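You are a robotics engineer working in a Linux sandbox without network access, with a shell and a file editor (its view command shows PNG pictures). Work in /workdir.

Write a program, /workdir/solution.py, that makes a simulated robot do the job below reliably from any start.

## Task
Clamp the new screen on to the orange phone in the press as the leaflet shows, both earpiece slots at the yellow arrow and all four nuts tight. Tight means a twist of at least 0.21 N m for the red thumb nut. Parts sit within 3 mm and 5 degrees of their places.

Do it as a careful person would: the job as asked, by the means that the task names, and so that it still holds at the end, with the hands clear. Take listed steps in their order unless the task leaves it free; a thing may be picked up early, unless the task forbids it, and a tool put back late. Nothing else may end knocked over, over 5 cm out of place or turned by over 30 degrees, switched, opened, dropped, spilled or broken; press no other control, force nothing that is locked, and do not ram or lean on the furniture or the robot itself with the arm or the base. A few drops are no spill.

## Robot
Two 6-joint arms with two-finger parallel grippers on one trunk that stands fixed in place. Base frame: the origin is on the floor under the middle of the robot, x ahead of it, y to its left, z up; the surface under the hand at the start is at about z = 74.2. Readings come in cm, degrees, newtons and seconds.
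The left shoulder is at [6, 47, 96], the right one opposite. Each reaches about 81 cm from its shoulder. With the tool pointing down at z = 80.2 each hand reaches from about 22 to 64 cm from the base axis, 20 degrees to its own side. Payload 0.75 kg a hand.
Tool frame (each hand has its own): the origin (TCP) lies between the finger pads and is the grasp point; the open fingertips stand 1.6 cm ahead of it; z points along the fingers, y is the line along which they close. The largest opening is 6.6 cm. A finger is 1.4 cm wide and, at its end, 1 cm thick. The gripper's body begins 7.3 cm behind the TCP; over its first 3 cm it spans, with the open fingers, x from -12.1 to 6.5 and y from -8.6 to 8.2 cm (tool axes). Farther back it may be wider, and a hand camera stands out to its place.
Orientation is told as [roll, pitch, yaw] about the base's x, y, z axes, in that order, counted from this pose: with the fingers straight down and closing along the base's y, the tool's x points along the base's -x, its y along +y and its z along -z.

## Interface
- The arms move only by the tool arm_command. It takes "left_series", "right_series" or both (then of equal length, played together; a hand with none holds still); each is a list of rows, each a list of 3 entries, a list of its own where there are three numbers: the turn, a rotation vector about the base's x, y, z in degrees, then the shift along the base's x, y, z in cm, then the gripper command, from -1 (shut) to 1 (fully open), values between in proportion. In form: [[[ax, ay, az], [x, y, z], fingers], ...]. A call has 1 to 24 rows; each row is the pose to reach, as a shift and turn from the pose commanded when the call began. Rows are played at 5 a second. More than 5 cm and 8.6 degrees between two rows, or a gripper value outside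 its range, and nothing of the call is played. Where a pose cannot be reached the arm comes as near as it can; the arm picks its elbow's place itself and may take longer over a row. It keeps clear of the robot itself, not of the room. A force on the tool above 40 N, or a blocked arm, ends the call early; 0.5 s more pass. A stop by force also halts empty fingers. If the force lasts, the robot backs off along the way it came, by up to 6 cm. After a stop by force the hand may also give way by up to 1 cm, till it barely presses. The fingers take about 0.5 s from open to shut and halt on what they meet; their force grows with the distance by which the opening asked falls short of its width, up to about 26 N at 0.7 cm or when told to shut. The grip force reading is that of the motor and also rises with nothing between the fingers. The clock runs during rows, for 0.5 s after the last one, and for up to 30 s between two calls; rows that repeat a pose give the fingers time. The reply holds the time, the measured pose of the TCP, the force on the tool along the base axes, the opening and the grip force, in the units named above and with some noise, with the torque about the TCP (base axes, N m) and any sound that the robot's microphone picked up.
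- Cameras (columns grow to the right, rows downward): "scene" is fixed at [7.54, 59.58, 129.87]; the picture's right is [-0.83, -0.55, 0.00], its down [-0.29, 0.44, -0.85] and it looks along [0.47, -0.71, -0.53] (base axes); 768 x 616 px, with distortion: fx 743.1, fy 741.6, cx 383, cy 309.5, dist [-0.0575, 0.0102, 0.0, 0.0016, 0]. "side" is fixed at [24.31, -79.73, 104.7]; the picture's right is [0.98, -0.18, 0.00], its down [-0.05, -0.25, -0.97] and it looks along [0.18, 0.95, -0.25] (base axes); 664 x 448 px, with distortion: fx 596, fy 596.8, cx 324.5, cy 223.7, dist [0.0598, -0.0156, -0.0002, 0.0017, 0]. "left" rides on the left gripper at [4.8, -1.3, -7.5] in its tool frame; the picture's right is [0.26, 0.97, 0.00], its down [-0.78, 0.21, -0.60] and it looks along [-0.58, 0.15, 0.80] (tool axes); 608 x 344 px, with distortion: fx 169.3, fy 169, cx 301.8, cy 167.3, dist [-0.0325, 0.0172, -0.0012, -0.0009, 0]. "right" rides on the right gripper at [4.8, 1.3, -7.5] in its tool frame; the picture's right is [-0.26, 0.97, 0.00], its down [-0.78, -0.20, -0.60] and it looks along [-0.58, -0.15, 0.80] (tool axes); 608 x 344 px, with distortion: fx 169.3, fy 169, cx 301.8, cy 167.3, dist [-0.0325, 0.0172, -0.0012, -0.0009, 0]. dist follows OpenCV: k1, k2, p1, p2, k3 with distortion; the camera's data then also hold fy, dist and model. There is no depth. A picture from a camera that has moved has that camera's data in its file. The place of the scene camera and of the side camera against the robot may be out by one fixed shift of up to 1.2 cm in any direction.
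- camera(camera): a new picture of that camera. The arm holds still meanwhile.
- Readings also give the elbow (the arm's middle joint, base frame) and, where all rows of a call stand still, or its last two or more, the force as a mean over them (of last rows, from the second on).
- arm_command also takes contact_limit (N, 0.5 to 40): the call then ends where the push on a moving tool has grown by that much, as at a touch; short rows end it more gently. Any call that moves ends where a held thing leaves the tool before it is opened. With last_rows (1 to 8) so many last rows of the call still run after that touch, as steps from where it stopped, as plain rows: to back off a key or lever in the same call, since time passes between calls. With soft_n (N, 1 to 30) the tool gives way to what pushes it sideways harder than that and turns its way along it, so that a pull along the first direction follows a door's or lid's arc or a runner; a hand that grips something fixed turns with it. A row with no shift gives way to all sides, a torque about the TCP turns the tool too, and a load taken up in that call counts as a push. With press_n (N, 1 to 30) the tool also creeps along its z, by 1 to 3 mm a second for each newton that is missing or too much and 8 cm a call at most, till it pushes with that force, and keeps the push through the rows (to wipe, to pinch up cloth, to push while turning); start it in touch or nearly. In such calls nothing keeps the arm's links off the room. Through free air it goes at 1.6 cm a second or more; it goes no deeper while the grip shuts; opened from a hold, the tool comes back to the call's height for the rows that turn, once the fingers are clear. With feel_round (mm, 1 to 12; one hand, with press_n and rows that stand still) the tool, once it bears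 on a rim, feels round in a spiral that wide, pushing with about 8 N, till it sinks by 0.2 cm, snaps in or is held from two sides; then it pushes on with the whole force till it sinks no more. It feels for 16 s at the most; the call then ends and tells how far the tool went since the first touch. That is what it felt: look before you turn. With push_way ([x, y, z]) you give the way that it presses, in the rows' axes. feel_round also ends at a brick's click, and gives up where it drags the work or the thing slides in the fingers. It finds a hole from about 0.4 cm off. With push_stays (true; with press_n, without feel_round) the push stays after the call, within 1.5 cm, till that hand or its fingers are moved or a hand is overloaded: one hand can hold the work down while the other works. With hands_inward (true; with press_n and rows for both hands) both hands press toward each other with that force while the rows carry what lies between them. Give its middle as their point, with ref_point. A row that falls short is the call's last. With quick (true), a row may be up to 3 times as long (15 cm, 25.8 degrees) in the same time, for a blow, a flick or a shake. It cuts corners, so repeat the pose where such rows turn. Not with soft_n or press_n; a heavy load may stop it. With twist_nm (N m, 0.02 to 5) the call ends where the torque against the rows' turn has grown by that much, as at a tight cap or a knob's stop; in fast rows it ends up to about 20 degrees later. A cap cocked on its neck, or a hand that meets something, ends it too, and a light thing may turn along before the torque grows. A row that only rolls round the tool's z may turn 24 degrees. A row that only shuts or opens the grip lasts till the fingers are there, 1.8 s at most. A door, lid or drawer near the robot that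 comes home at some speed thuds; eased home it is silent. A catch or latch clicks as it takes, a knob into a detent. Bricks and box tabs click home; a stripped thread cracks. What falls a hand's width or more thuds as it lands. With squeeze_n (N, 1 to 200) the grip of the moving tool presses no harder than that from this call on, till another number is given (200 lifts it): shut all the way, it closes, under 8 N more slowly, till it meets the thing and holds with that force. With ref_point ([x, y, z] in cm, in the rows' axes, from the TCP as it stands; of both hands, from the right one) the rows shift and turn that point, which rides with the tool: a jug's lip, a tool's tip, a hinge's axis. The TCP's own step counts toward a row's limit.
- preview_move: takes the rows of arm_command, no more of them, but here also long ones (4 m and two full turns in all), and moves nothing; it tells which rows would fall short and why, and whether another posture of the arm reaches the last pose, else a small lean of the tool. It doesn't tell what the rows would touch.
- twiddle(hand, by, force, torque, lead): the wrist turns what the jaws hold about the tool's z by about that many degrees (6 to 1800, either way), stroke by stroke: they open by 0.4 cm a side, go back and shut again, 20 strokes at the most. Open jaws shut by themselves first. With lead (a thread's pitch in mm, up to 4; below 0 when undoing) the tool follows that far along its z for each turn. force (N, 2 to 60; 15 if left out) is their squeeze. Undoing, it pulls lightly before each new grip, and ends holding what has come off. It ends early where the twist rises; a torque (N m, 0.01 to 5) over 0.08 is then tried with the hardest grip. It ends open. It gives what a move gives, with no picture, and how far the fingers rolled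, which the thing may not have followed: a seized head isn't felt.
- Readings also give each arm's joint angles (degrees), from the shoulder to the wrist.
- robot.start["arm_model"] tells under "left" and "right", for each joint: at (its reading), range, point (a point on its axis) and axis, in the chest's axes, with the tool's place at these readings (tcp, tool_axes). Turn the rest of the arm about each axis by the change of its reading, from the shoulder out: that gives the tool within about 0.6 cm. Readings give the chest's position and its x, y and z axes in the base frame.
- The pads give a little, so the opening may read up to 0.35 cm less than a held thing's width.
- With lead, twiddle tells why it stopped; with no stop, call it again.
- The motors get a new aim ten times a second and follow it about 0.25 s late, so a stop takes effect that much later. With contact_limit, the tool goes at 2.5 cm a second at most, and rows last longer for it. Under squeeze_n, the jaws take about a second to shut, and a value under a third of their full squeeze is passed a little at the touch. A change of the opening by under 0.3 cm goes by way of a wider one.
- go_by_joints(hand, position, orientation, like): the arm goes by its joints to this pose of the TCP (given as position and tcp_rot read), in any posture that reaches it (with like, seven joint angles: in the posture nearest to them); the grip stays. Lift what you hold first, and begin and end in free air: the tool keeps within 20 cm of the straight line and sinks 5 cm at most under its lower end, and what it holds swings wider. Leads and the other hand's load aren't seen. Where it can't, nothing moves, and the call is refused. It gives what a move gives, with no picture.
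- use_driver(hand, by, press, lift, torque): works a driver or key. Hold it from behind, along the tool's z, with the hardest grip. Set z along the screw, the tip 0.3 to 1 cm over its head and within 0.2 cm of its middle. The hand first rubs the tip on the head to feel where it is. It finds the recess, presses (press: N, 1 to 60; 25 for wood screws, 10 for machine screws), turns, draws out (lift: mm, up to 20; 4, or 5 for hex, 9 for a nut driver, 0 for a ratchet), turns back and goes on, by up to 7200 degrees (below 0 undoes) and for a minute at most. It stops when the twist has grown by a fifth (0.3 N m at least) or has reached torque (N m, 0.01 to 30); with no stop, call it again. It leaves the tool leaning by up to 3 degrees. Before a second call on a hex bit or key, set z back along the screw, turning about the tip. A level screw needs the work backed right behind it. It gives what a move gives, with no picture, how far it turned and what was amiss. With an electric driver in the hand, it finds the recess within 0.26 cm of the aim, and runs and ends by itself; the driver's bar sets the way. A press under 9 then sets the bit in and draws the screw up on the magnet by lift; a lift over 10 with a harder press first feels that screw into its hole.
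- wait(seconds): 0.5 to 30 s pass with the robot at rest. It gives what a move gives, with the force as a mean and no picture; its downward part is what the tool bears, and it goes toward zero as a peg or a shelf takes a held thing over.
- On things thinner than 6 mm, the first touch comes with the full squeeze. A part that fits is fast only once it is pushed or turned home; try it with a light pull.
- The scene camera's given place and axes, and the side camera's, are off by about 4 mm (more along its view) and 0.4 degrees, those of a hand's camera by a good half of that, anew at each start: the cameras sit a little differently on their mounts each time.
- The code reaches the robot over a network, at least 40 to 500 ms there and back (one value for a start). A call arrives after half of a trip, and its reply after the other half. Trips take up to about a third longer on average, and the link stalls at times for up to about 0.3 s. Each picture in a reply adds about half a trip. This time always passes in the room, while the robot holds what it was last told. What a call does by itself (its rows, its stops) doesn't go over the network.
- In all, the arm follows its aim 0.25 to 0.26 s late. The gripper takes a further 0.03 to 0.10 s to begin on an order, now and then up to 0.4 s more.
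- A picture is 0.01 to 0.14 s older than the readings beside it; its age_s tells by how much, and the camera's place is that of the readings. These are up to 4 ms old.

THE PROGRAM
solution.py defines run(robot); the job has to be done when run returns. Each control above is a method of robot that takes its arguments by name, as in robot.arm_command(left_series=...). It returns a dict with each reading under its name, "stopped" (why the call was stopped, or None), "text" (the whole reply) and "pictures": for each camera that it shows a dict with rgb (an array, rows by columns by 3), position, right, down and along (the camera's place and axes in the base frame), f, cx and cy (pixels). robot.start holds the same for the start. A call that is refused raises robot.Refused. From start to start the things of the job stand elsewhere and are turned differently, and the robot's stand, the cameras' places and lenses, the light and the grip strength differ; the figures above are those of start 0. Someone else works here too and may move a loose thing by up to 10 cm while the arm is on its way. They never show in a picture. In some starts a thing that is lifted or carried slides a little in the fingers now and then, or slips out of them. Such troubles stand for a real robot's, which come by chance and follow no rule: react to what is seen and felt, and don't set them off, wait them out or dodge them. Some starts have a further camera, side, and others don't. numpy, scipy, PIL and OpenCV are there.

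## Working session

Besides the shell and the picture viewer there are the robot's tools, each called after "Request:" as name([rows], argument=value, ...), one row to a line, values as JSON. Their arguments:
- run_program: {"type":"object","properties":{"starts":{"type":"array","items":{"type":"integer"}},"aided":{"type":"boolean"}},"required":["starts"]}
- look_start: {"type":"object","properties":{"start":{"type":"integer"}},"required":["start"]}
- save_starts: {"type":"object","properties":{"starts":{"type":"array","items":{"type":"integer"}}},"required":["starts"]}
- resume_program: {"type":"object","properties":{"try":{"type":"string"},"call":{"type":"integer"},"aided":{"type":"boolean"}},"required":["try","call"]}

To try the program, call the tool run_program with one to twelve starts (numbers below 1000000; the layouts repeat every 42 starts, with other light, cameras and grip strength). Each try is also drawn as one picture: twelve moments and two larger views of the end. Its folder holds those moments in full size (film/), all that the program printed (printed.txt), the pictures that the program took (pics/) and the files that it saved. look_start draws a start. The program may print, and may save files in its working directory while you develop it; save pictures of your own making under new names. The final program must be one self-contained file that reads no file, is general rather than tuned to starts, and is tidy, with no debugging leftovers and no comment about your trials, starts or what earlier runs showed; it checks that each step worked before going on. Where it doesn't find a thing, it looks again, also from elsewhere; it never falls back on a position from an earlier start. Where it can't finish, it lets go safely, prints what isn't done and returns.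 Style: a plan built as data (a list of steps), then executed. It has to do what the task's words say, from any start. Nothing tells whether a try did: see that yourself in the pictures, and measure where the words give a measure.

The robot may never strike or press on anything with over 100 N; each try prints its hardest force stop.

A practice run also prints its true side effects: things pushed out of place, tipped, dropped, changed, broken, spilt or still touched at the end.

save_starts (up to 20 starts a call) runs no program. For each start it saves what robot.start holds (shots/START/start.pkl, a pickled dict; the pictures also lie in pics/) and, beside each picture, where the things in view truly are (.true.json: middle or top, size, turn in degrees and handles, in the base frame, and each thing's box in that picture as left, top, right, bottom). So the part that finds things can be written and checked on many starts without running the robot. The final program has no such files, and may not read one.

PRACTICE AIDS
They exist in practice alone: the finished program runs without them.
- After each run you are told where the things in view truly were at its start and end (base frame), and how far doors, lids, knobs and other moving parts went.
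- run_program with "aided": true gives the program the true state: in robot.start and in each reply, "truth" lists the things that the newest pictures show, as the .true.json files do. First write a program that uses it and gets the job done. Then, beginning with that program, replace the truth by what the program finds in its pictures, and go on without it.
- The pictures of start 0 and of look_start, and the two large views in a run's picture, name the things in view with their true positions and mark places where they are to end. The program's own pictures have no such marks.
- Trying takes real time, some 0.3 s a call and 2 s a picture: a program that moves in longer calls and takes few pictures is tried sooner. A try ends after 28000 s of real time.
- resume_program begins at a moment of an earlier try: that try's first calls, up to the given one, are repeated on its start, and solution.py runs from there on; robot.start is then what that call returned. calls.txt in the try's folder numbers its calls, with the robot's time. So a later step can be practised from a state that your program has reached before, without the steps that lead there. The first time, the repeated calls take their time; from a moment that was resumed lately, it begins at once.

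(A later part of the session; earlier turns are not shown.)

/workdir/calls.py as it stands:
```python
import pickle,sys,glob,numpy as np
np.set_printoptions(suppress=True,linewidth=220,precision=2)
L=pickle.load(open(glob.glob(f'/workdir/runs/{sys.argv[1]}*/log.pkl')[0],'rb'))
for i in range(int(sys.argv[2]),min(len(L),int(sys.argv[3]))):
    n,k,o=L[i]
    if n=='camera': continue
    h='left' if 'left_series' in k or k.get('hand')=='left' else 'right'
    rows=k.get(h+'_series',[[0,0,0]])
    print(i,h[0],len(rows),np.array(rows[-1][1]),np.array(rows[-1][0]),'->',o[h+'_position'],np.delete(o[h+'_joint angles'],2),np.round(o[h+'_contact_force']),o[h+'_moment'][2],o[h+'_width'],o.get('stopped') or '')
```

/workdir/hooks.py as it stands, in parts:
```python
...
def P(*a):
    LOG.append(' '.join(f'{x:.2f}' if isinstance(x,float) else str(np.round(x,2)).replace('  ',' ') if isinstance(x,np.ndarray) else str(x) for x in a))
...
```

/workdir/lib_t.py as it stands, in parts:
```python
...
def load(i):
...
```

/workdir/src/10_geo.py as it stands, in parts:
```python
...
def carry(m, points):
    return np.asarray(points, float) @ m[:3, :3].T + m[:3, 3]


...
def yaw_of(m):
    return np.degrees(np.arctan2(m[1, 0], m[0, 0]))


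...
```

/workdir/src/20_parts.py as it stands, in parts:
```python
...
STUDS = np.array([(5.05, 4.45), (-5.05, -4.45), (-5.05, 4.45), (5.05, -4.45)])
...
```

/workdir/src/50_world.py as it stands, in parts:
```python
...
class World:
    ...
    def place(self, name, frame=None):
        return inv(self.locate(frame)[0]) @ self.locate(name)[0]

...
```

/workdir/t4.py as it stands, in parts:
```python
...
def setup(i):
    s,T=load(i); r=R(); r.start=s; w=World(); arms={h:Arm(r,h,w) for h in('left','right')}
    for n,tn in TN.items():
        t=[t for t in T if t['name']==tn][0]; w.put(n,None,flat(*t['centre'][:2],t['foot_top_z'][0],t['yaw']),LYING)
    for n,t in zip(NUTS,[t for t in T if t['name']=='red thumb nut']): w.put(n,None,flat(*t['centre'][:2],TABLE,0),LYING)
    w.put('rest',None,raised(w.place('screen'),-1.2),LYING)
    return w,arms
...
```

View /workdir/start0/pics/000_scene.png

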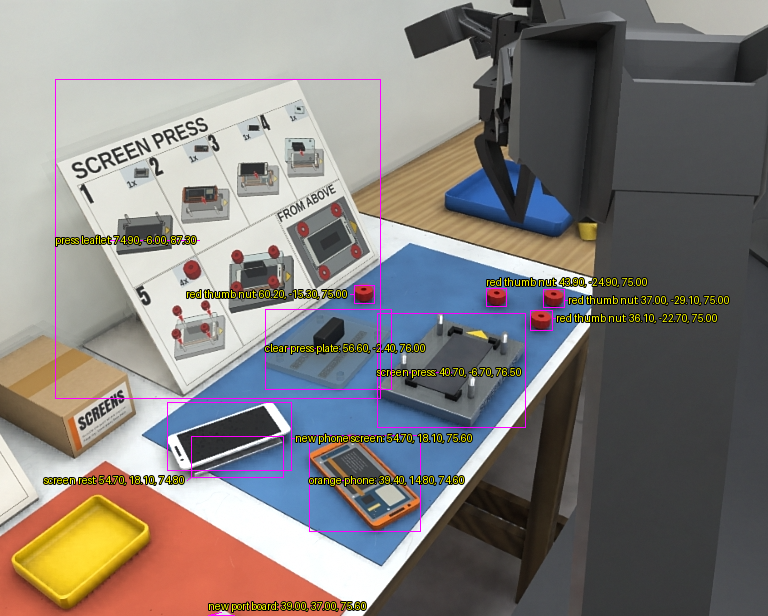

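```bash
cd /workdir; ls runs; ./lg 018_start2 | tail -70
```

```text
004_start21
005_start0
006_start13
006_start2
007_start2
008_start2
008_start23
009_start13
010_start13
011_start2
012_start2
013_start2
014_start2
015_start2
016_start2
017_start2
018_start2
018_start3
  align 0.07 looks 4
#41 t=86 hover phone miss [-0.04 0.02 0.59 0.19 0.04 0.18] w 5.80 Fz 1.50 tips [0.04 0.03] in press [-0.02 -0.04 2.44 -0.04 0.19 0.18]
#43 t=88 seated phone miss [-0.03 -0.07 0.09 -0.69 -0.29 -0.14] w 5.80 Fz 7.20 tips [0.05 0.03] in press [ 0.09 -0.02 1.94 0.29 -0.69 -0.14]
#46 t=91 left phone miss [0. 0. 0. 0. 0. 0.] w 6.60 Fz -6.30 tips [3.63 3.65] in press [ 0.08 -0.02 1.89 -0.14 0.04 -0.11]
CHECKPOINT 2 call 46 STEP lay the screen on the phone t=91
#46 t=91 route screen [58.04 18.12 75.4 ] yaw 67 cost 1.12  left lean 5 skew [0. 0. 0.] w 5.75
  align 0.15 looks 3
#57 t=105 down screen miss [-0.35 0.04 -0.01 0.39 0.54 -0.28] w 6.60 Fz 3.40 tips [-0.27 -0.35] z 1.20 tilt 0.1
#60 t=109 lifted screen miss [-0.03 -0.16 -0.01 0.54 0.81 0.33] w 5.71 Fz -6.70 tips [-0.26 -0.35] z 3.20 tilt 0.6
#66 t=121 hover screen miss [-0.05 -0.04 0.15 0.12 0.17 0.09] w 5.71 Fz 2.60 tips [-0.25 -0.35] in press [ 0.04 -0.05 3.18 -0.17 0.12 0.09]
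#68 t=123 seated screen miss [-0.09 0.03 -0.14 0.22 0.26 0.09] w 5.71 Fz 5.70 tips [-0.25 -0.36] in press [-0.03 -0.1  2.9 -0.26 0.22 0.09]
#71 t=126 left screen miss [0. 0. 0. 0. 0. 0.] w 6.58 Fz -6.00 tips [3.97 3.84] in press [-0.02 0.02 2.39 -0.38 -0.09 -0.23]
CHECKPOINT 3 call 71 STEP lay the plate on the screen t=126
#71 t=126 route plate [56.14 -6.77 74.17] yaw 76 cost 1.06  right lean 20 skew [0. 0. 0.] w 1.75
   v30 right plate FAIL 0.07 15/290 0.00
   v30 right plate FAIL 0.18 37/302 0.00
#75 t=138 TROUBLE lay the plate on the screen : the plate is not where it was
#79 t=145 route plate [ 53.95 -12.7  74.19] yaw 77 cost 0.16  right lean 5 skew [0. 0. 0.] w 1.75
#88 t=158 down plate miss [-0.01 0.01 -0.05 -0.05 0.08 -0.12] w 4.61 Fz 4.70 tips [1.55 1.56] z -0.02 tilt 0.4
#91 t=162 lifted plate miss [-0.01 -0.05 -0.17 0.28 0.11 -0.28] w 1.77 Fz -9.20 tips [1.43 1.43] z 1.45 tilt 0.6
  align 0.06 looks 7
#108 t=186 hover plate miss [ 0.07 -0.01 2.  0.01 0.19 0.01] w 1.77 Fz 2.50 tips [1.37 1.37] in press [ 0.01 0.06 4.9 -0.19 0.01 0.01]
#110 t=189 seated plate miss [-0.06 0.08 0.  -0.26 -0.48 0.25] w 1.77 Fz 5.90 tips [1.38 1.37] in press [-0.07 -0.04 2.9  0.47 -0.27 0.25]
#113 t=193 left plate miss [0. 0. 0. 0. 0. 0.] w 2.76 Fz -7.30 tips [4.89 4.84] in press [-0.07 -0.07 2.87 -0.57 0.01 0.11]
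CHECKPOINT 4 call 113 STEP screw a nut on to stud 1 t=193
#113 t=193 route nut 2 [ 45.42 -14.46 74.2 ] yaw 2 cost 0.04  right lean 0 skew [0. 0. 0.] w 2.65
  align 0.19 looks 4
#127 t=214 down nut 2 miss [-0.1 -0.12 -0.19 -0.19 0.2 -0.43] w 4.34 Fz 3.50 tips [0.21 0.21] z -0.02 tilt 0.1
#130 t=218 lifted nut 2 miss [-0.16 -0.06 -0.17 0.11 0.52 -0.24] w 2.51 Fz -8.10 tips [0.23 0.21] z 1.73 tilt 0.7
#138 t=230 hover nut 2 miss [ 0.02 0.02 0.45 -0.11 -0.15 -0.11] w 2.51 Fz 2.90 tips [0.2 0.18] in press [ 5.04 4.47 5.03 0.08 -0.18 59.89]
#140 t=232 seated nut 2 miss [ 0.06 -0.01 -0.03 -0.17 0.03 0.38] w 2.51 Fz 11.60 tips [0.22 0.2 ] in press [ 5.06 4.51 4.55 -0.12 -0.13 60.38]
#143 t=235 left nut 2 miss [0. 0. 0. 0. 0. 0.] w 3.53 Fz -6.20 tips [3.24 3.23] in press [ 5.09 4.53 4.49 -0.39 -0.34 61.25]
#143 t=235 stroke right lean 0 sweep 335.00
  align 0.12 looks 4
#160 t=271   twist nut 2 335 z 4.57 Mz 0.10 w 2.54 F [ -9. -11.  0.] P [39.54 0.11] -89.7 
  align 0.05 looks 3
#170 t=290   twist nut 2 335 z 4.42 Mz 0.06 w 2.71 F [-12. -14. -0.] P [39.41 0.02] -90.7 
#178 t=307   twist nut 2 335 z 4.30 Mz 0.05 w 2.65 F [-3. -1. -2.] P [39.41 0.01] -90.7 
#186 t=324   twist nut 2 335 z 4.17 Mz 0.06 w 2.53 F [-6. -5. 1.] P [39.39 -0.02] -91.0 
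  align 0.08 looks 4
#197 t=346   twist nut 2 237 z 4.06 Mz 0.08 w 2.67 F [3. 2. 0.] P [39.29 -0.07] -91.8 
CHECKPOINT 5 call 201 STEP screw a nut on to stud 2 t=353
#201 t=353 route nut 3 [ 35.39 -12.7  74.21] yaw 2 cost 0.17  right lean 5 skew [0. 0. 0.] w 2.65
#212 t=371 down nut 3 miss [-0.03 -0.23 -0.14 -0.13 0.48 0.36] w 4.39 Fz 4.80 tips [0.26 0.24] z -0.00 tilt 0.0
#215 t=375 lifted nut 3 miss [-0.22 -0.19 -0.18 -0.42 0.31 0.09] w 2.70 Fz -7.80 tips [0.21 0.21] z 2.09 tilt 0.5
  align 0.02 looks 3
#226 t=395 hover nut 3 miss [-0.03 0.01 0.52 -0.06 -0.3 -0.12] w 2.70 Fz 4.30 tips [0.26 0.28] in press [ -5.05 -4.47  5.1  0.3  0.11 -60.12]
#228 t=397 seated nut 3 miss [-0.06 0.01 -0.14 0.05 -0.08 0.59] w 2.70 Fz 4.60 tips [0.27 0.29] in press [ -5.06 -4.5  4.44  0.04  0.09 -59.41]
#231 t=401 left nut 3 miss [0. 0. 0. 0. 0. 0.] w 3.74 Fz -7.20 tips [3.16 3.15] in press [ -5.07 -4.53  4.46 -0.15  0.05 -60.25]
#231 t=401 stroke left lean 0 sweep 335.00
#244 t=428   twist nut 3 335 z 4.52 Mz -0.18 w 2.71 F [-2. 1. -0.] P [39.31 -0.08] -92.0 
#244 t=428 TROUBLE screw a nut on to stud 2 : row 1 steps farther than a row can; nothing moved
#244 t=428 TROUBLE recover : row 1 steps farther than a row can; nothing moved
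#244 t=428 stroke left lean 0 sweep 335.00
#244 t=428 TROUBLE screw a nut on to stud 2 : row 1 steps farther than a row can; nothing moved
#244 t=428 TROUBLE recover : row 1 steps farther than a row can; nothing moved
#244 t=428 stroke left lean 0 sweep 335.00
#244 t=428 TROUBLE screw a nut on to stud 2 : row 1 steps farther than a row can; nothing moved
#244 t=428 TROUBLE recover : row 1 steps farther than a row can; nothing moved
#244 t=428 stroke left lean 0 sweep 335.00
#244 t=428 TROUBLE screw a nut on to stud 2 : row 1 steps farther than a row can; nothing moved
#244 t=428 TROUBLE recover : row 1 steps farther than a row can; nothing moved
#244 t=428 stroke left lean 0 sweep 335.00
#244 t=428 TROUBLE screw a nut on to stud 2 : row 1 steps farther than a row can; nothing moved
#244 t=428 TROUBLE recover : row 1 steps farther than a row can; nothing moved
#244 t=428 stroke left lean 0 sweep 335.00
#244 t=428 TROUBLE screw a nut on to stud 2 : row 1 steps farther than a row can; nothing moved
#244 t=428 TROUBLE recover : row 1 steps farther than a row can; nothing moved
#244 t=428 TROUBLE withdraw : row 1 steps farther than a row can; nothing moved
CHECKPOINT end call 244
```

```bash
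cd /workdir; ./lg 018_start3 | cut -c1-190 | head -120
```

```text
CHECKPOINT 0 call 0 STEP find the parts t=0
   v2 side phone FAIL 0.43 109/252 0.00
   v7 right phone FAIL 0.64 152/252 0.00
   v7 right screen FAIL 0.44 95/216 0.00
CHECKPOINT 1 call 19 STEP lay the phone in the press t=52
#19 t=52 route phone [45.95 23.5 74.2 ] yaw -19 cost 0.75  left lean 15 skew [0. 0. 0.] w 5.75
  align 0.17 looks 4
#36 t=78 down phone miss [ 0.24 -0.04 0.07 -0.09 -0.26 -0.07] w 6.60 Fz 2.80 tips [0.07 0.07] z 0.01 tilt 0.1
#39 t=82 lifted phone miss [ 0.23 -0.06 0.12 -0.24 -0.14 -0.07] w 5.76 Fz -8.90 tips [0.08 0.06] z 2.25 tilt 1.0
#46 t=103 TROUBLE lay the phone in the press : the left arm was stopped: stopped in row 4 (left hand): the held thing left the tool; the commanded pose is now the measure
#50 t=108 route phone [46.2 -0.02 76.08] yaw -85 cost 0.51  left lean 15 skew [0. 0. 0.] w 5.75
  align 0.08 looks 5
#65 t=127 down phone miss [ 0.01 -0.09 -0.12 -0.16 -0.09 0.11] w 6.58 Fz 3.40 tips [-0.18 -0.17] z 1.78 tilt 0.1
#67 t=131 TROUBLE lay the phone in the press : the left arm was stopped: stopped in row 4 (left hand): the held thing left the tool; the commanded pose is now the measure
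#71 t=136 route phone [46.29 -0.05 76.04] yaw -85 cost 0.52  left lean 15 skew [0. 0. 0.] w 5.75
  align 0.18 looks 3
#82 t=152 down phone miss [ 0.2 -0.19 0.01 -0.38 -0.36 0.28] w 6.54 Fz 3.80 tips [-0.06 -0.02] z 1.78 tilt 0.2
#85 t=155 lifted phone miss [ 0.03 -0.2 -0.03 -0.4 -0.29 0.2 ] w 5.75 Fz -7.50 tips [-0.09 -0.07] z 3.26 tilt 0.6
  align 0.12 looks 5
#99 t=172 hover phone miss [-0.11 0.04 0.5  0.17 -0.12 0.06] w 5.75 Fz 1.80 tips [0.44 0.4 ] in press [-0.06 -0.1  2.35 0.13 0.16 0.06]
#101 t=174 seated phone miss [ 0.14 -0.23 0.32 -0.4 -0.41 -0.15] w 5.75 Fz 5.10 tips [0.44 0.39] in press [ 0.26 0.13 2.17 0.38 -0.44 -0.15]
  align 0.09 looks 7
#115 t=190 hover phone miss [ 0.11 -0.01 0.57 0.37 0.34 -0. ] w 5.75 Fz 2.10 tips [0.43 0.4 ] in press [ 0.01 0.09 2.42 -0.3  0.4  0. ]
#117 t=192 seated phone miss [ 0.2 -0.21 0.32 -0.12 -0.06 0.19] w 5.75 Fz 10.80 tips [0.44 0.39] in press [ 0.23 0.19 2.17 0.05 -0.13 0.19]
  align 0.06 looks 5
#127 t=203 hover phone miss [ 0.01 -0.05 0.76 -0.01 0.02 0.16] w 5.75 Fz 2.10 tips [0.44 0.4 ] in press [ 0.05 0.  2.61 -0.02 -0.01 0.16]
#129 t=205 seated phone miss [ 0.04 -0.06 -0.02 0.03 -0.16 -0.07] w 5.75 Fz 6.80 tips [0.44 0.39] in press [ 0.07 0.04 1.83 0.17 0.02 -0.07]
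#132 t=208 left phone miss [0. 0. 0. 0. 0. 0.] w 6.58 Fz -5.50 tips [3.5 3.37] in press [ 0.07 0.05 1.86 0.42 -0.06 -0.06]
CHECKPOINT 2 call 132 STEP lay the screen on the phone t=208
#132 t=208 route screen [60.85 23.8 74.25] yaw 90 cost 2.77 relay left lean 10 skew [0. 0. 0.] w 5.75
  align 0.07 looks 3
#143 t=222 down screen miss [-0.06 -0.11 -0.14 0.38 0.37 -0.12] w 6.58 Fz 2.50 tips [-0.2 -0.24] z 0.10 tilt 0.2
#146 t=226 lifted screen miss [ 0.03 -0.12 0.17 0.46 0.64 -0.06] w 5.74 Fz -5.50 tips [-0.1 -0.16] z 2.33 tilt 0.3
#152 t=236 aside screen miss [0. 0. 0. 0. 0. 0.] w 6.60 Fz -7.00 tips [4.31 4.24] z -0.02 tilt 0.0
#152 t=236 route screen [52.02 22.09 74.18] yaw 100 cost 0.49  left lean 15 skew [0. 0. 0.] w 5.75
  align 0.17 looks 3
#164 t=257 down screen miss [-0.05 0.06 0.01 0.45 0.18 0.17] w 6.59 Fz 5.00 tips [0.03 0.04] z -0.02 tilt 0.1
#167 t=260 lifted screen miss [-0.01 0.03 0.33 0.31 0.2 -0. ] w 5.72 Fz -6.90 tips [0.02 0.03] z 2.00 tilt 0.7
  align 0.09 looks 5
#182 t=285 hover screen miss [ 0.06 -0.07 0.32 0.08 0.07 -0.07] w 5.72 Fz 4.20 tips [0.04 0.04] in press [ 0.07 0.05 3.03 -0.06 0.09 -0.07]
#184 t=287 seated screen miss [ 0.13 -0.16 -0.11 -0.23 -0.08 0.03] w 5.72 Fz 6.10 tips [0.04 0.04] in press [ 0.18 0.11 2.59 0.06 -0.23 0.03]
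  align 0.06 looks 4
#192 t=296 hover screen miss [-0.03 -0.05 0.43 -0.12 0.02 0.03] w 5.72 Fz 3.60 tips [0.03 0.04] in press [ 0.05 -0.03 3.14 -0.03 -0.12 0.03]
#194 t=297 seated screen miss [-0.01 -0.09 -0.15 -0.25 -0.08 0.12] w 5.72 Fz 6.00 tips [0.04 0.04] in press [ 0.1 -0.02 2.56 0.05 -0.26 0.12]
#197 t=301 left screen miss [0. 0. 0. 0. 0. 0.] w 6.61 Fz -5.60 tips [3.54 3.56] in press [ 0.1  0.05 2.38 -0.17 0.2  0.02]
CHECKPOINT 3 call 197 STEP lay the plate on the screen t=301
#197 t=301 route plate [61.92 1.57 74.18] yaw 90 cost 5.66  left lean 40 skew [-0. -0. 40.] w 1.75
  align 0.19 looks 4
#210 t=316 down plate miss [ 0.01 -0.4  0.01 -0.14 0.06 -0.23] w 6.61 Fz 4.50 tips [1.62 1.6 ] z -0.11 tilt 0.4
#213 t=320 lifted plate miss [ 0.22  1.32  0.12 -2.21 -0.11 -39.82] w 1.75 Fz -10.40 tips [1.69 1.69] z 1.00 tilt 2.7
  align 0.10 looks 3
#223 t=333 hover plate miss [-0.03 -0.01 1.8  0.21 0.18 0.42] w 1.75 Fz 1.20 tips [1.64 1.65] in press [ -0.   -0.03  4.69  -0.35  -0.25 -179.58]
#225 t=335 seated plate miss [ 0.14 -0.02 0.33 -0.13 0.34 0.02] w 1.75 Fz 12.00 tips [1.65 1.66] in press [  0.04  0.12  3.23  0.15  -0.56 -179.98]
  align 0.10 looks 4
#233 t=344 hover plate miss [-0.02 -0.05 2.14 -0.04 0.03 -0.32] w 1.73 Fz 1.90 tips [1.64 1.65] in press [ 0.05 -0.04  5.04 -0.06  0.06 179.68]
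#235 t=347 seated plate miss [ 0.01 -0.03 -0.09 0.  0.13 -0.02] w 1.75 Fz 6.60 tips [1.63 1.64] in press [ 0.03  0.   2.81  0.02  0.2 179.98]
#238 t=350 left plate miss [0. 0. 0. 0. 0. 0.] w 2.77 Fz -8.20 tips [5.3 5.33] in press [  0.04  -0.02  2.78  0.11  -0.89 -179.91]
CHECKPOINT 4 call 238 STEP screw a nut on to stud 1 t=350
#238 t=350 route nut 2 [ 43.52 -23.07 74.2 ] yaw 8 cost 0.38  right lean 10 skew [0. 0. 0.] w 2.65
  align 0.07 looks 5
#256 t=375 down nut 2 miss [-0.19 -0.24 -0.22 -0.55 0.23 -0.91] w 4.40 Fz 5.80 tips [0.17 0.19] z 0.01 tilt 0.0
#259 t=379 lifted nut 2 miss [-0.26 -0.15 -0.22 -0.21 -0.05 -0.72] w 2.67 Fz -6.60 tips [0.17 0.18] z 1.89 tilt 0.9
#268 t=394 hover nut 2 miss [-0.07 0.03 0.3  0.1 -0.41 0.26] w 2.67 Fz 2.00 tips [0.25 0.25] in press [ 5.01  4.4  4.87  0.31  0.33 -74.74]
#270 t=395 seated nut 2 miss [-0.06 -0.03 -0.09 0.39 -0.95 0.31] w 2.71 Fz 0.70 tips [0.25 0.25] in press [ 5.07  4.42  4.49  0.65  0.9 -74.69]
#273 t=398 left nut 2 miss [0. 0. 0. 0. 0. 0.] w 3.70 Fz -1.30 tips [5.95 6.01] in press [ 5.06  4.37  4.4  0.59 -0.06 -74.69]
#273 t=398 stroke right lean -15 sweep 135.00
#285 t=420   twist nut 2 135 z 4.49 Mz -0.02 w 2.57 F [ -9. -10.  2.] P [46.29 -0.35] -84.5 stopped in row 21 (right hand): the force on the tool passed
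#287 t=426 TROUBLE screw a nut on to stud 1 : the right arm was stopped: stopped in row 21 (right hand): the force on the tool passed its limit at 40 N (the readings are 
#289 t=429 stroke right lean -15 sweep 135.00
   v117 right nut 2 FAIL 0.12 6/50 0.00
   v117 right nut 2 FAIL 0.11 6/50 0.00
#292 t=432 TROUBLE screw a nut on to stud 1 : the nut 2 is not where it was
   v119 right press FAIL 0.14 35/393 0.00
   v119 right plate FAIL 0.42 33/78 0.00
#298 t=439 route nut 1 [ 39.34 -18.51 74.21] yaw 3 cost 0.31  right lean 10 skew [0. 0. 0.] w 2.65
   v120 right nut 2 FAIL 0.28 13/50 0.00
#305 t=449 down nut 1 miss [ 0.06 0.09 -0.01 0.13 -0.02 -0.45] w 4.35 Fz 4.10 tips [0.39 0.38] z -0.00 tilt 0.0
#308 t=452 lifted nut 1 miss [ 0.01 0.04 0.01 0.43 0.13 -0.53] w 2.71 Fz -7.90 tips [0.42 0.41] z 2.07 tilt 1.1
#326 t=479 TROUBLE screw a nut on to stud 1 : the right arm was stopped: stopped in row 4 (right hand): the force on the tool passed its limit at 40 N (the readings are f
#330 t=484 stroke right lean -15 sweep 135.00
  align 0.10 looks 4
#346 t=517   twist nut 1 136 z 4.53 Mz 0.02 w 0.95 F [ -9. -11.  4.] P [46.27 -0.34] -84.6 stopped in row 21 (right hand): the force on the tool passed
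  align 0.25 looks 4
#357 t=537   twist nut 1 135 z 4.45 Mz 0.08 w 2.53 F [-14. -17.  1.] P [46.02 -0.54] -86.5 
  align 0.32 looks 4
#368 t=559   twist nut 1 135 z 4.40 Mz 0.10 w 2.56 F [-11. -16. -0.] P [46.01 -0.53] -86.5 
  align 0.06 looks 4
#379 t=580   twist nut 1 135 z 4.34 Mz 0.07 w 2.55 F [-15. -18.  1.] P [46.03 -0.53] -86.4 
#384 t=593   twist nut 1 135 z 4.29 Mz 0.10 w 2.54 F [-12. -16.  2.] P [46.02 -0.55] -86.5 
  align 0.16 looks 4
#395 t=614   twist nut 1 135 z 4.22 Mz 0.10 w 2.55 F [-14. -17.  1.] P [46.02 -0.54] -86.5 
  align 0.14 looks 3
#404 t=632   twist nut 1 135 z 4.14 Mz 0.08 w 2.55 F [-15. -18.  0.] P [46.02 -0.57] -86.4 
  align 0.10 looks 4
#415 t=653   twist nut 1 135 z 4.10 Mz 0.07 w 2.55 F [-13. -17. -0.] P [45.96 -0.6 ] -86.9 
#420 t=667   twist nut 1 135 z 4.06 Mz 0.13 w 2.54 F [-13. -16. -0.] P [45.97 -0.62] -86.8 
#425 t=679   twist nut 1 110 z 4.00 Mz 0.07 w 2.54 F [ -9. -12. -0.] P [45.98 -0.61] -86.8 
CHECKPOINT 5 call 429 STEP screw a nut on to stud 2 t=686
#429 t=686 route nut 4 [ 39.43 -12.83 74.21] yaw 6 cost 0.41  right lean 10 skew [0. 0. 0.] w 2.65
   v166 right plate FAIL 0.58 30/78 0.00
#437 t=696 down nut 4 miss [ 0.16 0.16 0.01 0.21 -0.28 0.78] w 4.43 Fz 4.10 tips [0.41 0.41] z 0.00 tilt 0.0
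#440 t=700 lifted nut 4 miss [ 0.21 0.3  0.24 -0.14 -0.58 1.18] w 2.71 Fz -8.00 tips [0.63 0.65] z 2.04 tilt 0.9
  align 0.10 looks 7
#459 t=728 hover nut 4 miss [-0.06 -0.07 0.36 -0.05 0.13 0.25] w 2.71 Fz 0.80 tips [0.6 0.64] in press [ -4.98 -4.52  4.93 -0.13 -0.06 -14.75]
#461 t=729 seated nut 4 miss [ 0.16 0.02 -0.15 -0.7  0.33 -0.85] w 2.65 Fz 5.00 tips [0.62 0.65] in press [ -5.03 -4.3  4.42 -0.28 -0.72 -15.85]
#464 t=733 left nut 4 miss [0. 0. 0. 0. 0. 0.] w 3.65 Fz -6.80 tips [4.34 4.38] in press [ -4.97 -4.42  4.48 -0.41 -1.43 -15.84]
#464 t=733 stroke left lean 0 sweep 335.00
#478 t=758   twist nut 4 -4 z 4.54 Mz 0.00 w 2.67 F [ 3. -4. 0.] P [46.03 -0.67] -87.0 stopped in row 2 (left hand): the torque grew by the amount 
  align 0.69 looks 4
#490 t=772   twist nut 4 335 z 4.54 Mz -0.22 w 2.66 F [2. 1. 0.] P [46.04 -0.66] -87.1 
#490 t=772 TROUBLE screw a nut on to stud 2 : row 1 steps farther than a row can; nothing moved
#490 t=772 TROUBLE recover : row 1 steps farther than a row can; nothing moved
#490 t=772 stroke left lean 0 sweep 335.00
#490 t=772 TROUBLE screw a nut on to stud 2 : row 1 steps farther than a row can; nothing moved
#490 t=772 TROUBLE recover : row 1 steps farther than a row can; nothing moved
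#490 t=772 stroke left lean 0 sweep 335.00
#490 t=772 TROUBLE screw a nut on to stud 2 : row 1 steps farther than a row can; nothing moved
#490 t=772 TROUBLE recover : row 1 steps farther than a row can; nothing moved
#490 t=772 stroke left lean 0 sweep 335.00
#490 t=772 TROUBLE screw a nut on to stud 2 : row 1 steps farther than a row can; nothing moved
```

```bash
cd /workdir; cat load.py lib_t.py dev.py; python - <<'E'
import pickle,numpy as np
s=pickle.load(open('shots/3/start.pkl','rb'))
for h in('left','right'):
    m=s['arm_model'][h]; print(h); 
    for k,v in m.items(): print(k,v)
E
```

```text
import glob
for _f in sorted(glob.glob('/workdir/src/*.py')): exec(compile(open(_f).read(),_f,'exec'))
import pickle
np.set_printoptions(suppress=True,linewidth=200)
def overlay(view,items,scale=3,crop=None,also=()):
    a=cv2.resize(view.rgb[...,::-1].astype(np.uint8),None,fx=scale,fy=scale,interpolation=cv2.INTER_CUBIC); U=[]
    for part,M in items:
        P=carry(M,part.edges(carry(inv(M),view.pose[:3,3]))[0]); u=view.pixels(P); U.append(u)
        for x,s in zip(u,view.sees(P,also)):
            if np.abs(x).max()<5000: cv2.circle(a,tuple(((x+.5)*scale*16-8).astype(int)),16,(0,255,0) if s else (255,0,255),-1,shift=4)
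    if crop:
        c=(np.clip(np.vstack(U),0,view.rgb.shape[1::-1]).mean(0)*scale).astype(int); x0=max(0,min(c[0]-crop[0]//2,a.shape[1]-crop[0])); y0=max(0,min(c[1]-crop[1]//2,a.shape[0]-crop[1])); a=a[y0:y0+crop[1],x0:x0+crop[0]]
    return a
import pickle,json
def load(i):
    s=pickle.load(open(f'/workdir/shots/{i}/start.pkl','rb'))
    th={}
    for c in s['pictures']:
        for t in json.load(open(f'/workdir/shots/{i}/pics/000_{c}.true.json'))['things']:
            k=(t['name'],tuple(t.get('centre',t.get('top',[]))))
            if k not in th: th[k]=t
    return s,list(th.values())
"""Development helpers (not part of the final program)."""
import numpy as np, pickle, os
from scipy.spatial.transform import Rotation as Rot
R0=np.diag([-1.,1,-1])
def rpy2R(rpy): return Rot.from_euler('xyz',rpy,degrees=True).as_matrix()@R0
def R2rpy(R): return Rot.from_matrix(R@R0).as_euler('xyz',degrees=True)
def rv(v): return Rot.from_rotvec(np.array(v,float),degrees=True).as_matrix()
def torv(R): return Rot.from_matrix(R).as_rotvec(degrees=True)
class Rec:
    def __init__(s,robot):
        s.r=robot; s.log=[('start',{},robot.start)]; s.last=robot.start; s.start=robot.start; s.Refused=robot.Refused
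    def __getattr__(s,n):
        f=getattr(s.r,n)
        def g(**k):
            o=f(**k); s.log.append((n,k,o))
            if isinstance(o,dict) and 'left_position' in o: s.last=o
            return o
        return g
    def save(s,n='log.pkl'): pickle.dump(s.log,open(n,'wb'))
def pose(o,h): return np.array(o[h+'_position'],float),rpy2R(o[h+'_tcp_rot'])
def rel(r,h,dp,dr=(0,0,0),g=1,step=3.,hold=0,**k):
    dp=np.array(dp,float);dr=np.array(dr,float)
    n=int(max(1,np.ceil(np.linalg.norm(dp)/step),np.ceil(np.linalg.norm(dr)/8.)))
    m=int(np.ceil(n/(24-hold))); n=int(np.ceil(n/m))
    for _ in range(m):
        rows=[[list(dr/m*(i+1)/n),list(dp/m*(i+1)/n),g] for i in range(n)]
        o=r.arm_command(**{h+'_series':rows+[rows[-1]]*hold},**k)
    return o
def go(r,h,p,R,g=1,it=1,**k):
    for _ in range(it):
        p0,Ra=pose(r.last,h)
        o=rel(r,h,np.array(p)-p0,torv(R@Ra.T),g,**k)
        p1,R1=pose(o,h)
        print(h,'go',np.round(p,1),'err',np.round(p1-p,2),np.round(torv(R1@R.T),1),'F',o[h+'_contact_force'],o['stopped'],np.round(o[h+'_joint angles']))
    return o
def th(o,n): return [t for t in o['truth'] if t['name']==n]
left
at [52.39, 18.73, 0.0, 67.41, 0.01, 94.82, 52.11]
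range [[-175.0, 175.0], [-104.0, 70.0], [0.0, 0.0], [2.0, 178.0], [-175.0, 175.0], [-105.0, 126.0], [-175.0, 175.0]]
point [[6.0, 47.0, -4.8], [6.0, 47.0, 0.0], [6.0, 47.0, 0.0], [15.32, 34.9, 26.5], [27.5, 19.09, 27.85], [33.58, 11.19, 28.52], [33.48, 11.33, 18.05]]
axis [[0.0, 0.0, -1.0], [0.7922, 0.6102, 0.0], [0.0, 0.0, 0.0], [0.7922, 0.6102, 0.0], [-0.6088, 0.7904, -0.0673], [0.7922, 0.6102, -0.0001], [0.0103, -0.0132, 0.9999]]
slides [False, False, False, False, False, False, False]
tcp [33.39, 11.45, 8.55]
tool_axes [[-0.9999, 0.0041, 0.0096], [0.0042, 0.9999, 0.0131], [-0.0095, 0.0132, -0.9999]]
right
at [51.73, 15.12, 0.0, 82.53, -0.08, 83.13, 51.55]
range [[-175.0, 175.0], [-104.0, 70.0], [0.0, 0.0], [2.0, 178.0], [-175.0, 175.0], [-105.0, 126.0], [-175.0, 175.0]]
point [[6.0, -47.0, -4.81], [6.0, -47.0, 0.0], [6.0, -47.0, 0.0], [14.41, -36.34, 27.41], [26.68, -20.78, 24.75], [32.82, -13.0, 23.41], [32.75, -13.12, 12.94]]
axis [[0.0, 0.0, 1.0], [-0.7851, 0.6194, 0.0], [0.0, 0.0, 0.0], [-0.7851, 0.6194, 0.0], [0.6139, 0.7781, -0.1331], [-0.7852, 0.6192, -0.0014], [-0.0073, -0.0116, -0.9999]]
slides [False, False, False, False, False, False, False]
tcp [32.68, -13.23, 3.44]
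tool_axes [[-1.0, -0.0025, 0.0066], [-0.0026, 0.9999, -0.0116], [-0.0065, -0.0116, -0.9999]]
```

```bash
cd /workdir; python calls.py 018_start3 268 290 | cut -c1-230; echo; python calls.py 018_start3 368 392 | cut -c1-230
```

```text
269 r 3 [ 0.42 -0.25 -0.28] [-0.14  0.29 -0.59] -> [51.07, -4.17, 80.66] [  44.    62.4   35.8   -1.5   72.7 -157.2] [-17. -15.   1.] 0.07 2.71 
271 r 2 [0.04 0.17 0.68] [ 0.34 -0.49  0.31] -> [51.21, -4.09, 81.26] [  44.    62.4   34.5   -1.6   73.7 -157. ] [-15. -14.   0.] -0.02 3.7 
272 r 6 [0.13 0.14 5.53] [ 0.83 -0.94  0.38] -> [51.55, -3.72, 86.27] [  44.    61.8   26.4   -1.4   81.4 -157.6] [-7. -7. -1.] -0.04 3.7 
274 r 1 [-0.15 -0.14 -1.47] [-1.21  1.24  0.03] -> [51.36, -3.89, 85.19] [  44.    63.3   25.2   -1.4   82.5 -157.6] [-8. -8. -0.] 0.01 4.02 
275 r 19 [-0.37 -0.57 -2.65] [ 11.76  28.53 -87.36] -> [50.7, -4.72, 81.26] [ 38.3  65.7  29.1  16.2  80.8 -76. ] [23. 18. -4.] 0.12 4.0 
276 r 4 [0.51 0.96 4.24] [ 1.84 -3.62  0.17] -> [51.48, -3.83, 85.49] [ 38.7  63.6  25.3  15.5  82.5 -74.5] [20. 15. -2.] 0.06 4.01 
278 r 8 [-0.58 -0.47 -4.21] [-1.97  3.16  1.12] -> [51.19, -4.19, 83.02] [ 38.4  66.7  23.8  15.9  83.5 -75.5] [-13. -11.   2.] -0.05 4.01 
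280 r 4 [0.39 0.14 0.22] [ 1.2  -1.52 -0.69] -> [51.14, -4.18, 81.34] [ 38.4  67.1  26.3  16.1  80.8 -75.9] [23. 18. -5.] 0.08 4.01 
282 r 8 [-0.36 -0.26 -1.87] [-0.98  1.03 -0.11] -> [51.07, -4.42, 80.93] [ 38.4  64.9  31.5  16.   77.4 -76.5] [4. 3. 2.] 0.01 4.01 
284 r 5 [ 0.28 -0.02  0.81] [ 0.2  -0.61 -0.25] -> [51.18, -4.34, 81.33] [ 38.4  65.2  29.9  16.   78.4 -76.2] [18. 14.  4.] 0.07 2.72 
285 r 21 [-0.62  0.52 -0.42] [   2.07    7.59 -133.59] -> [51.21, -3.39, 84.94] [ 48.   67.6  18.1 -12.8  86.4  70. ] [ -9. -10.   2.] -0.02 2.57 stopped in row 21 (right hand): the force on the tool passed its limit at 40 N (the 
286 r 2 [0.18 0.2  1.29] [ 0.97 -0.87 -0.  ] -> [51.36, -3.27, 85.42] [ 48.   67.2  18.  -12.8  86.1  70.3] [-3. -5. -1.] 0.01 4.08 
287 r 21 [ 0.08 -1.05 -4.08] [ -4.47  -8.12 133.72] -> [51.96, -3.77, 86.53] [ 38.2  67.3  16.3  16.2  87.3 -73.7] [-1. -2.  5.] 0.11 4.08 stopped in row 21 (right hand): the force on the tool passed its limit at 40 N (the reading
288 r 2 [0.18 0.14 1.29] [ 0.8  -1.02 -0.  ] -> [51.74, -3.98, 85.63] [ 38.2  63.8  24.9  16.3  82.6 -74.9] [13. 11. -4.] -0.03 5.28 
289 r 5 [-0.35 -0.28  1.1 ] [-0.6   0.77 -0.04] -> [51.46, -4.11, 88.14] [ 38.2  62.7  22.2  16.4  86.3 -73.8] [-10.  -9.  -2.] -0.06 5.28 

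368 r 21 [-0.67  0.52 -0.22] [   1.48    6.34 -134.91] -> [50.71, -4.61, 81.27] [ 47.7  67.5  25.  -13.2  83.3  73.7] [-11. -16.  -0.] 0.1 2.56 
369 r 2 [ 0.73 -0.46  0.69] [ 0.24 -0.31 -0.38] -> [50.88, -4.07, 83.81] [ 47.8  67.9  19.5 -12.8  87.   72.9] [-17. -18.   8.] -0.05 4.0 
370 r 22 [ 0.17 -0.53 -0.81] [ -1.98  -6.64 135.12] -> [50.98, -5.02, 81.38] [ 38.2  61.6  37.1  15.6  74.6 -75.5] [-15. -11.   1.] -0.08 4.0 
372 r 8 [-0.44  0.47 -0.39] [-0.05  0.05  0.52] -> [50.78, -4.48, 81.4] [ 38.7  61.8  36.6  15.6  74.4 -75.4] [-7. -5.  3.] -0.05 4.0 
374 r 8 [ 0.1  -0.36 -0.14] [-0.27  0.35 -0.16] -> [50.88, -5.03, 81.24] [ 38.3  61.7  37.1  15.2  74.8 -75.6] [2. 2. 4.] 0.07 4.0 
376 r 8 [-0.01  0.2   0.  ] [ 0.49  0.12 -0.18] -> [50.87, -4.86, 81.09] [ 38.3  61.9  37.2  15.8  74.3 -75.5] [3. 3. 4.] 0.07 4.0 
378 r 5 [0.3  0.01 0.79] [ 0.19 -0.65 -0.25] -> [50.88, -4.93, 81.01] [ 38.3  62.   36.9  15.8  74.6 -75. ] [17. 12.  4.] 0.08 2.54 
379 r 21 [-0.75  0.43 -0.89] [   1.7     7.44 -134.27] -> [50.35, -4.45, 80.66] [ 47.8  66.1  29.  -12.6  80.6  74. ] [-15. -18.   1.] 0.07 2.55 
380 r 2 [ 0.2  -0.04  0.53] [ 0.42 -0.16 -0.22] -> [50.32, -4.43, 80.6] [ 47.9  66.4  28.5 -12.7  81.   74.2] [-11. -12.  -0.] 0.04 4.03 
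381 r 21 [ 0.57 -0.62 -0.02] [ -1.67  -7.24 134.71] -> [50.81, -4.93, 81.37] [ 38.3  61.8  36.7  15.8  75.3 -75.5] [-19. -14.   1.] -0.08 4.03 
383 r 5 [0.04 0.17 0.52] [ 0.12 -0.57 -0.1 ] -> [50.89, -4.84, 81.73] [ 38.3  61.7  36.1  15.7  75.6 -75. ] [14. 10.  8.] 0.1 2.54 
384 r 21 [-0.75  0.65 -0.46] [   1.57    6.87 -134.8 ] -> [50.51, -4.41, 81.34] [ 47.9  68.4  23.1 -13.   84.7  73.3] [-12. -16.   2.] 0.1 2.54 
385 r 2 [0.4  0.03 0.93] [ 0.08 -0.15 -0.06] -> [50.97, -3.75, 84.71] [ 47.9  67.6  18.3 -12.8  87.3  73. ] [-24. -27.  11.] 0.03 4.05 
386 r 22 [ 0.36 -0.75 -1.21] [ -1.7   -6.79 134.89] -> [50.99, -4.87, 81.08] [ 38.3  62.1  36.7  15.7  74.4 -75.4] [-18. -14.   2.] -0.1 4.05 
388 r 8 [-0.45  0.33 -0.22] [-0.05  0.1   0.48] -> [50.6, -4.66, 81.02] [ 38.8  61.7  37.5  15.4  74.2 -75.4] [-11.  -9.   2.] -0.04 4.05 
390 r 8 [ 0.27 -0.16  0.13] [ 0.29  0.09 -0.25] -> [51.13, -4.86, 81.51] [ 38.2  61.4  37.4  15.7  73.9 -75.8] [3. 1. 5.] 0.03 4.05 
```

```bash
cd /workdir; cat > t5.py <<'E'
from t4 import *
out=[]
for i in range(42):
    w,arms=setup(i); P=w.place('press')
    d=[min(np.linalg.norm(carry(P,(x,y,0))[:2]-a.link.shoulder[:2]) for a in arms.values()) for x,y in STUDS]
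    out.append((max(d),i,np.round(P[:2,3],1),round(yaw_of(P)),np.round(d,1)))
for o in sorted(out,key=lambda o:-o[0]): print(*o[1:])
l=arms['left'].link; print(l.upper,l.fore,l.length,np.degrees(l.rest))
E
python t5.py
```

```text
29 [51.5  2.1] -91 [66.5 57.2 64.  60.2]
39 [50.1 -0.6] -100 [62.6 58.3 65.7 57.4]
24 [44.9  4.2] -84 [64.  51.1 56.8 57.6]
21 [47.2  0.7] 1 [62.3 56.3 55.3 63.4]
26 [44.3  4.9] -92 [63.2 50.2 56.8 57.8]
33 [48.   9.5] -86 [63.  49.6 56.2 57.2]
27 [44.3 -5.8] 96 [56.6 56.7 49.6 62.9]
11 [47.3  9.2] -80 [62.7 49.3 55.1 57.7]
5 [45.4  8.2] -92 [62.  48.6 55.6 55.9]
3 [46.1  0.1] -85 [61.9 55.  60.5 55.2]
17 [43.4  3.6] -93 [61.5 50.5 57.1 56.3]
38 [43.5 -7.2] -91 [54.3 55.8 61.4 47.9]
25 [46.1  9.8] -76 [61.4 48.1 53.3 56.9]
28 [41.8 -5.7] -95 [53.6 56.5 61.4 48. ]
16 [41.4  3.9] -86 [61.2 49.1 54.6 55.3]
31 [41.4  4.9] -93 [61.2 48.3 54.8 56.1]
15 [42.6  2.5] -86 [61.  50.9 56.5 54.8]
35 [40.2  0.2] -58 [60.9 52.8 53.5 52.4]
22 [41.3  5.8] -79 [60.9 47.7 52.4 56.8]
20 [41.1 -2.8] -99 [54.6 54.2 60.8 49.9]
7 [41.2  6.3] -99 [60.5 47.2 54.4 54.1]
36 [39.8  4.3] -87 [60.4 47.8 53.3 54.7]
10 [41.5 -2.5] -94 [55.7 54.2 60.2 50.2]
6 [40.7  6.2] -77 [60.1 47.1 51.5 56.4]
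37 [42.4  8. ] -88 [60.1 46.6 52.9 54.7]
0 [40.7 -6.7] -86 [53.2 54.1 59.9 46.5]
40 [46.5 12.6] -76 [59.8 46.4 52.  55. ]
14 [45.3 11.9] -169 [53.6 52.6 59.3 46.1]
41 [38.8 -4.6] -85 [53.3 54.6 59.  46.9]
13 [42.3  0.9] -91 [59.  52.  58.  53.4]
9 [42.1  9.3] 93 [45.5 58.9 53.6 51.7]
12 [39.3  6.9] -86 [58.8 45.4 51.1 54. ]
34 [41.4 -1.5] -87 [57.1 53.4 58.6 50.9]
18 [40.3  0.9] -83 [58.6 50.9 55.6 52.2]
8 [39.5  8.6] -90 [57.7 44.2 50.5 52.3]
4 [40.2  2. ] -98 [57.6 49.8 56.5 53.3]
2 [38.7 -0.6] -90 [55.6 51.1 56.5 50.1]
19 [39.7 10.9] -88 [56.1 42.6 48.9 50.7]
23 [36.8  1.1] -89 [55.7 48.6 53.8 50.4]
30 [40. 13.] 82 [41.5 54.7 48.  49. ]
1 [42.7 16.1] 88 [41.4 54.6 48.1 48.8]
32 [40.4 16.6] -90 [52.6 39.2 46.4 46.4]
30.589432815925186 29.994939573373347 19.98245443188192 [78.76806438 90.01204307]
```

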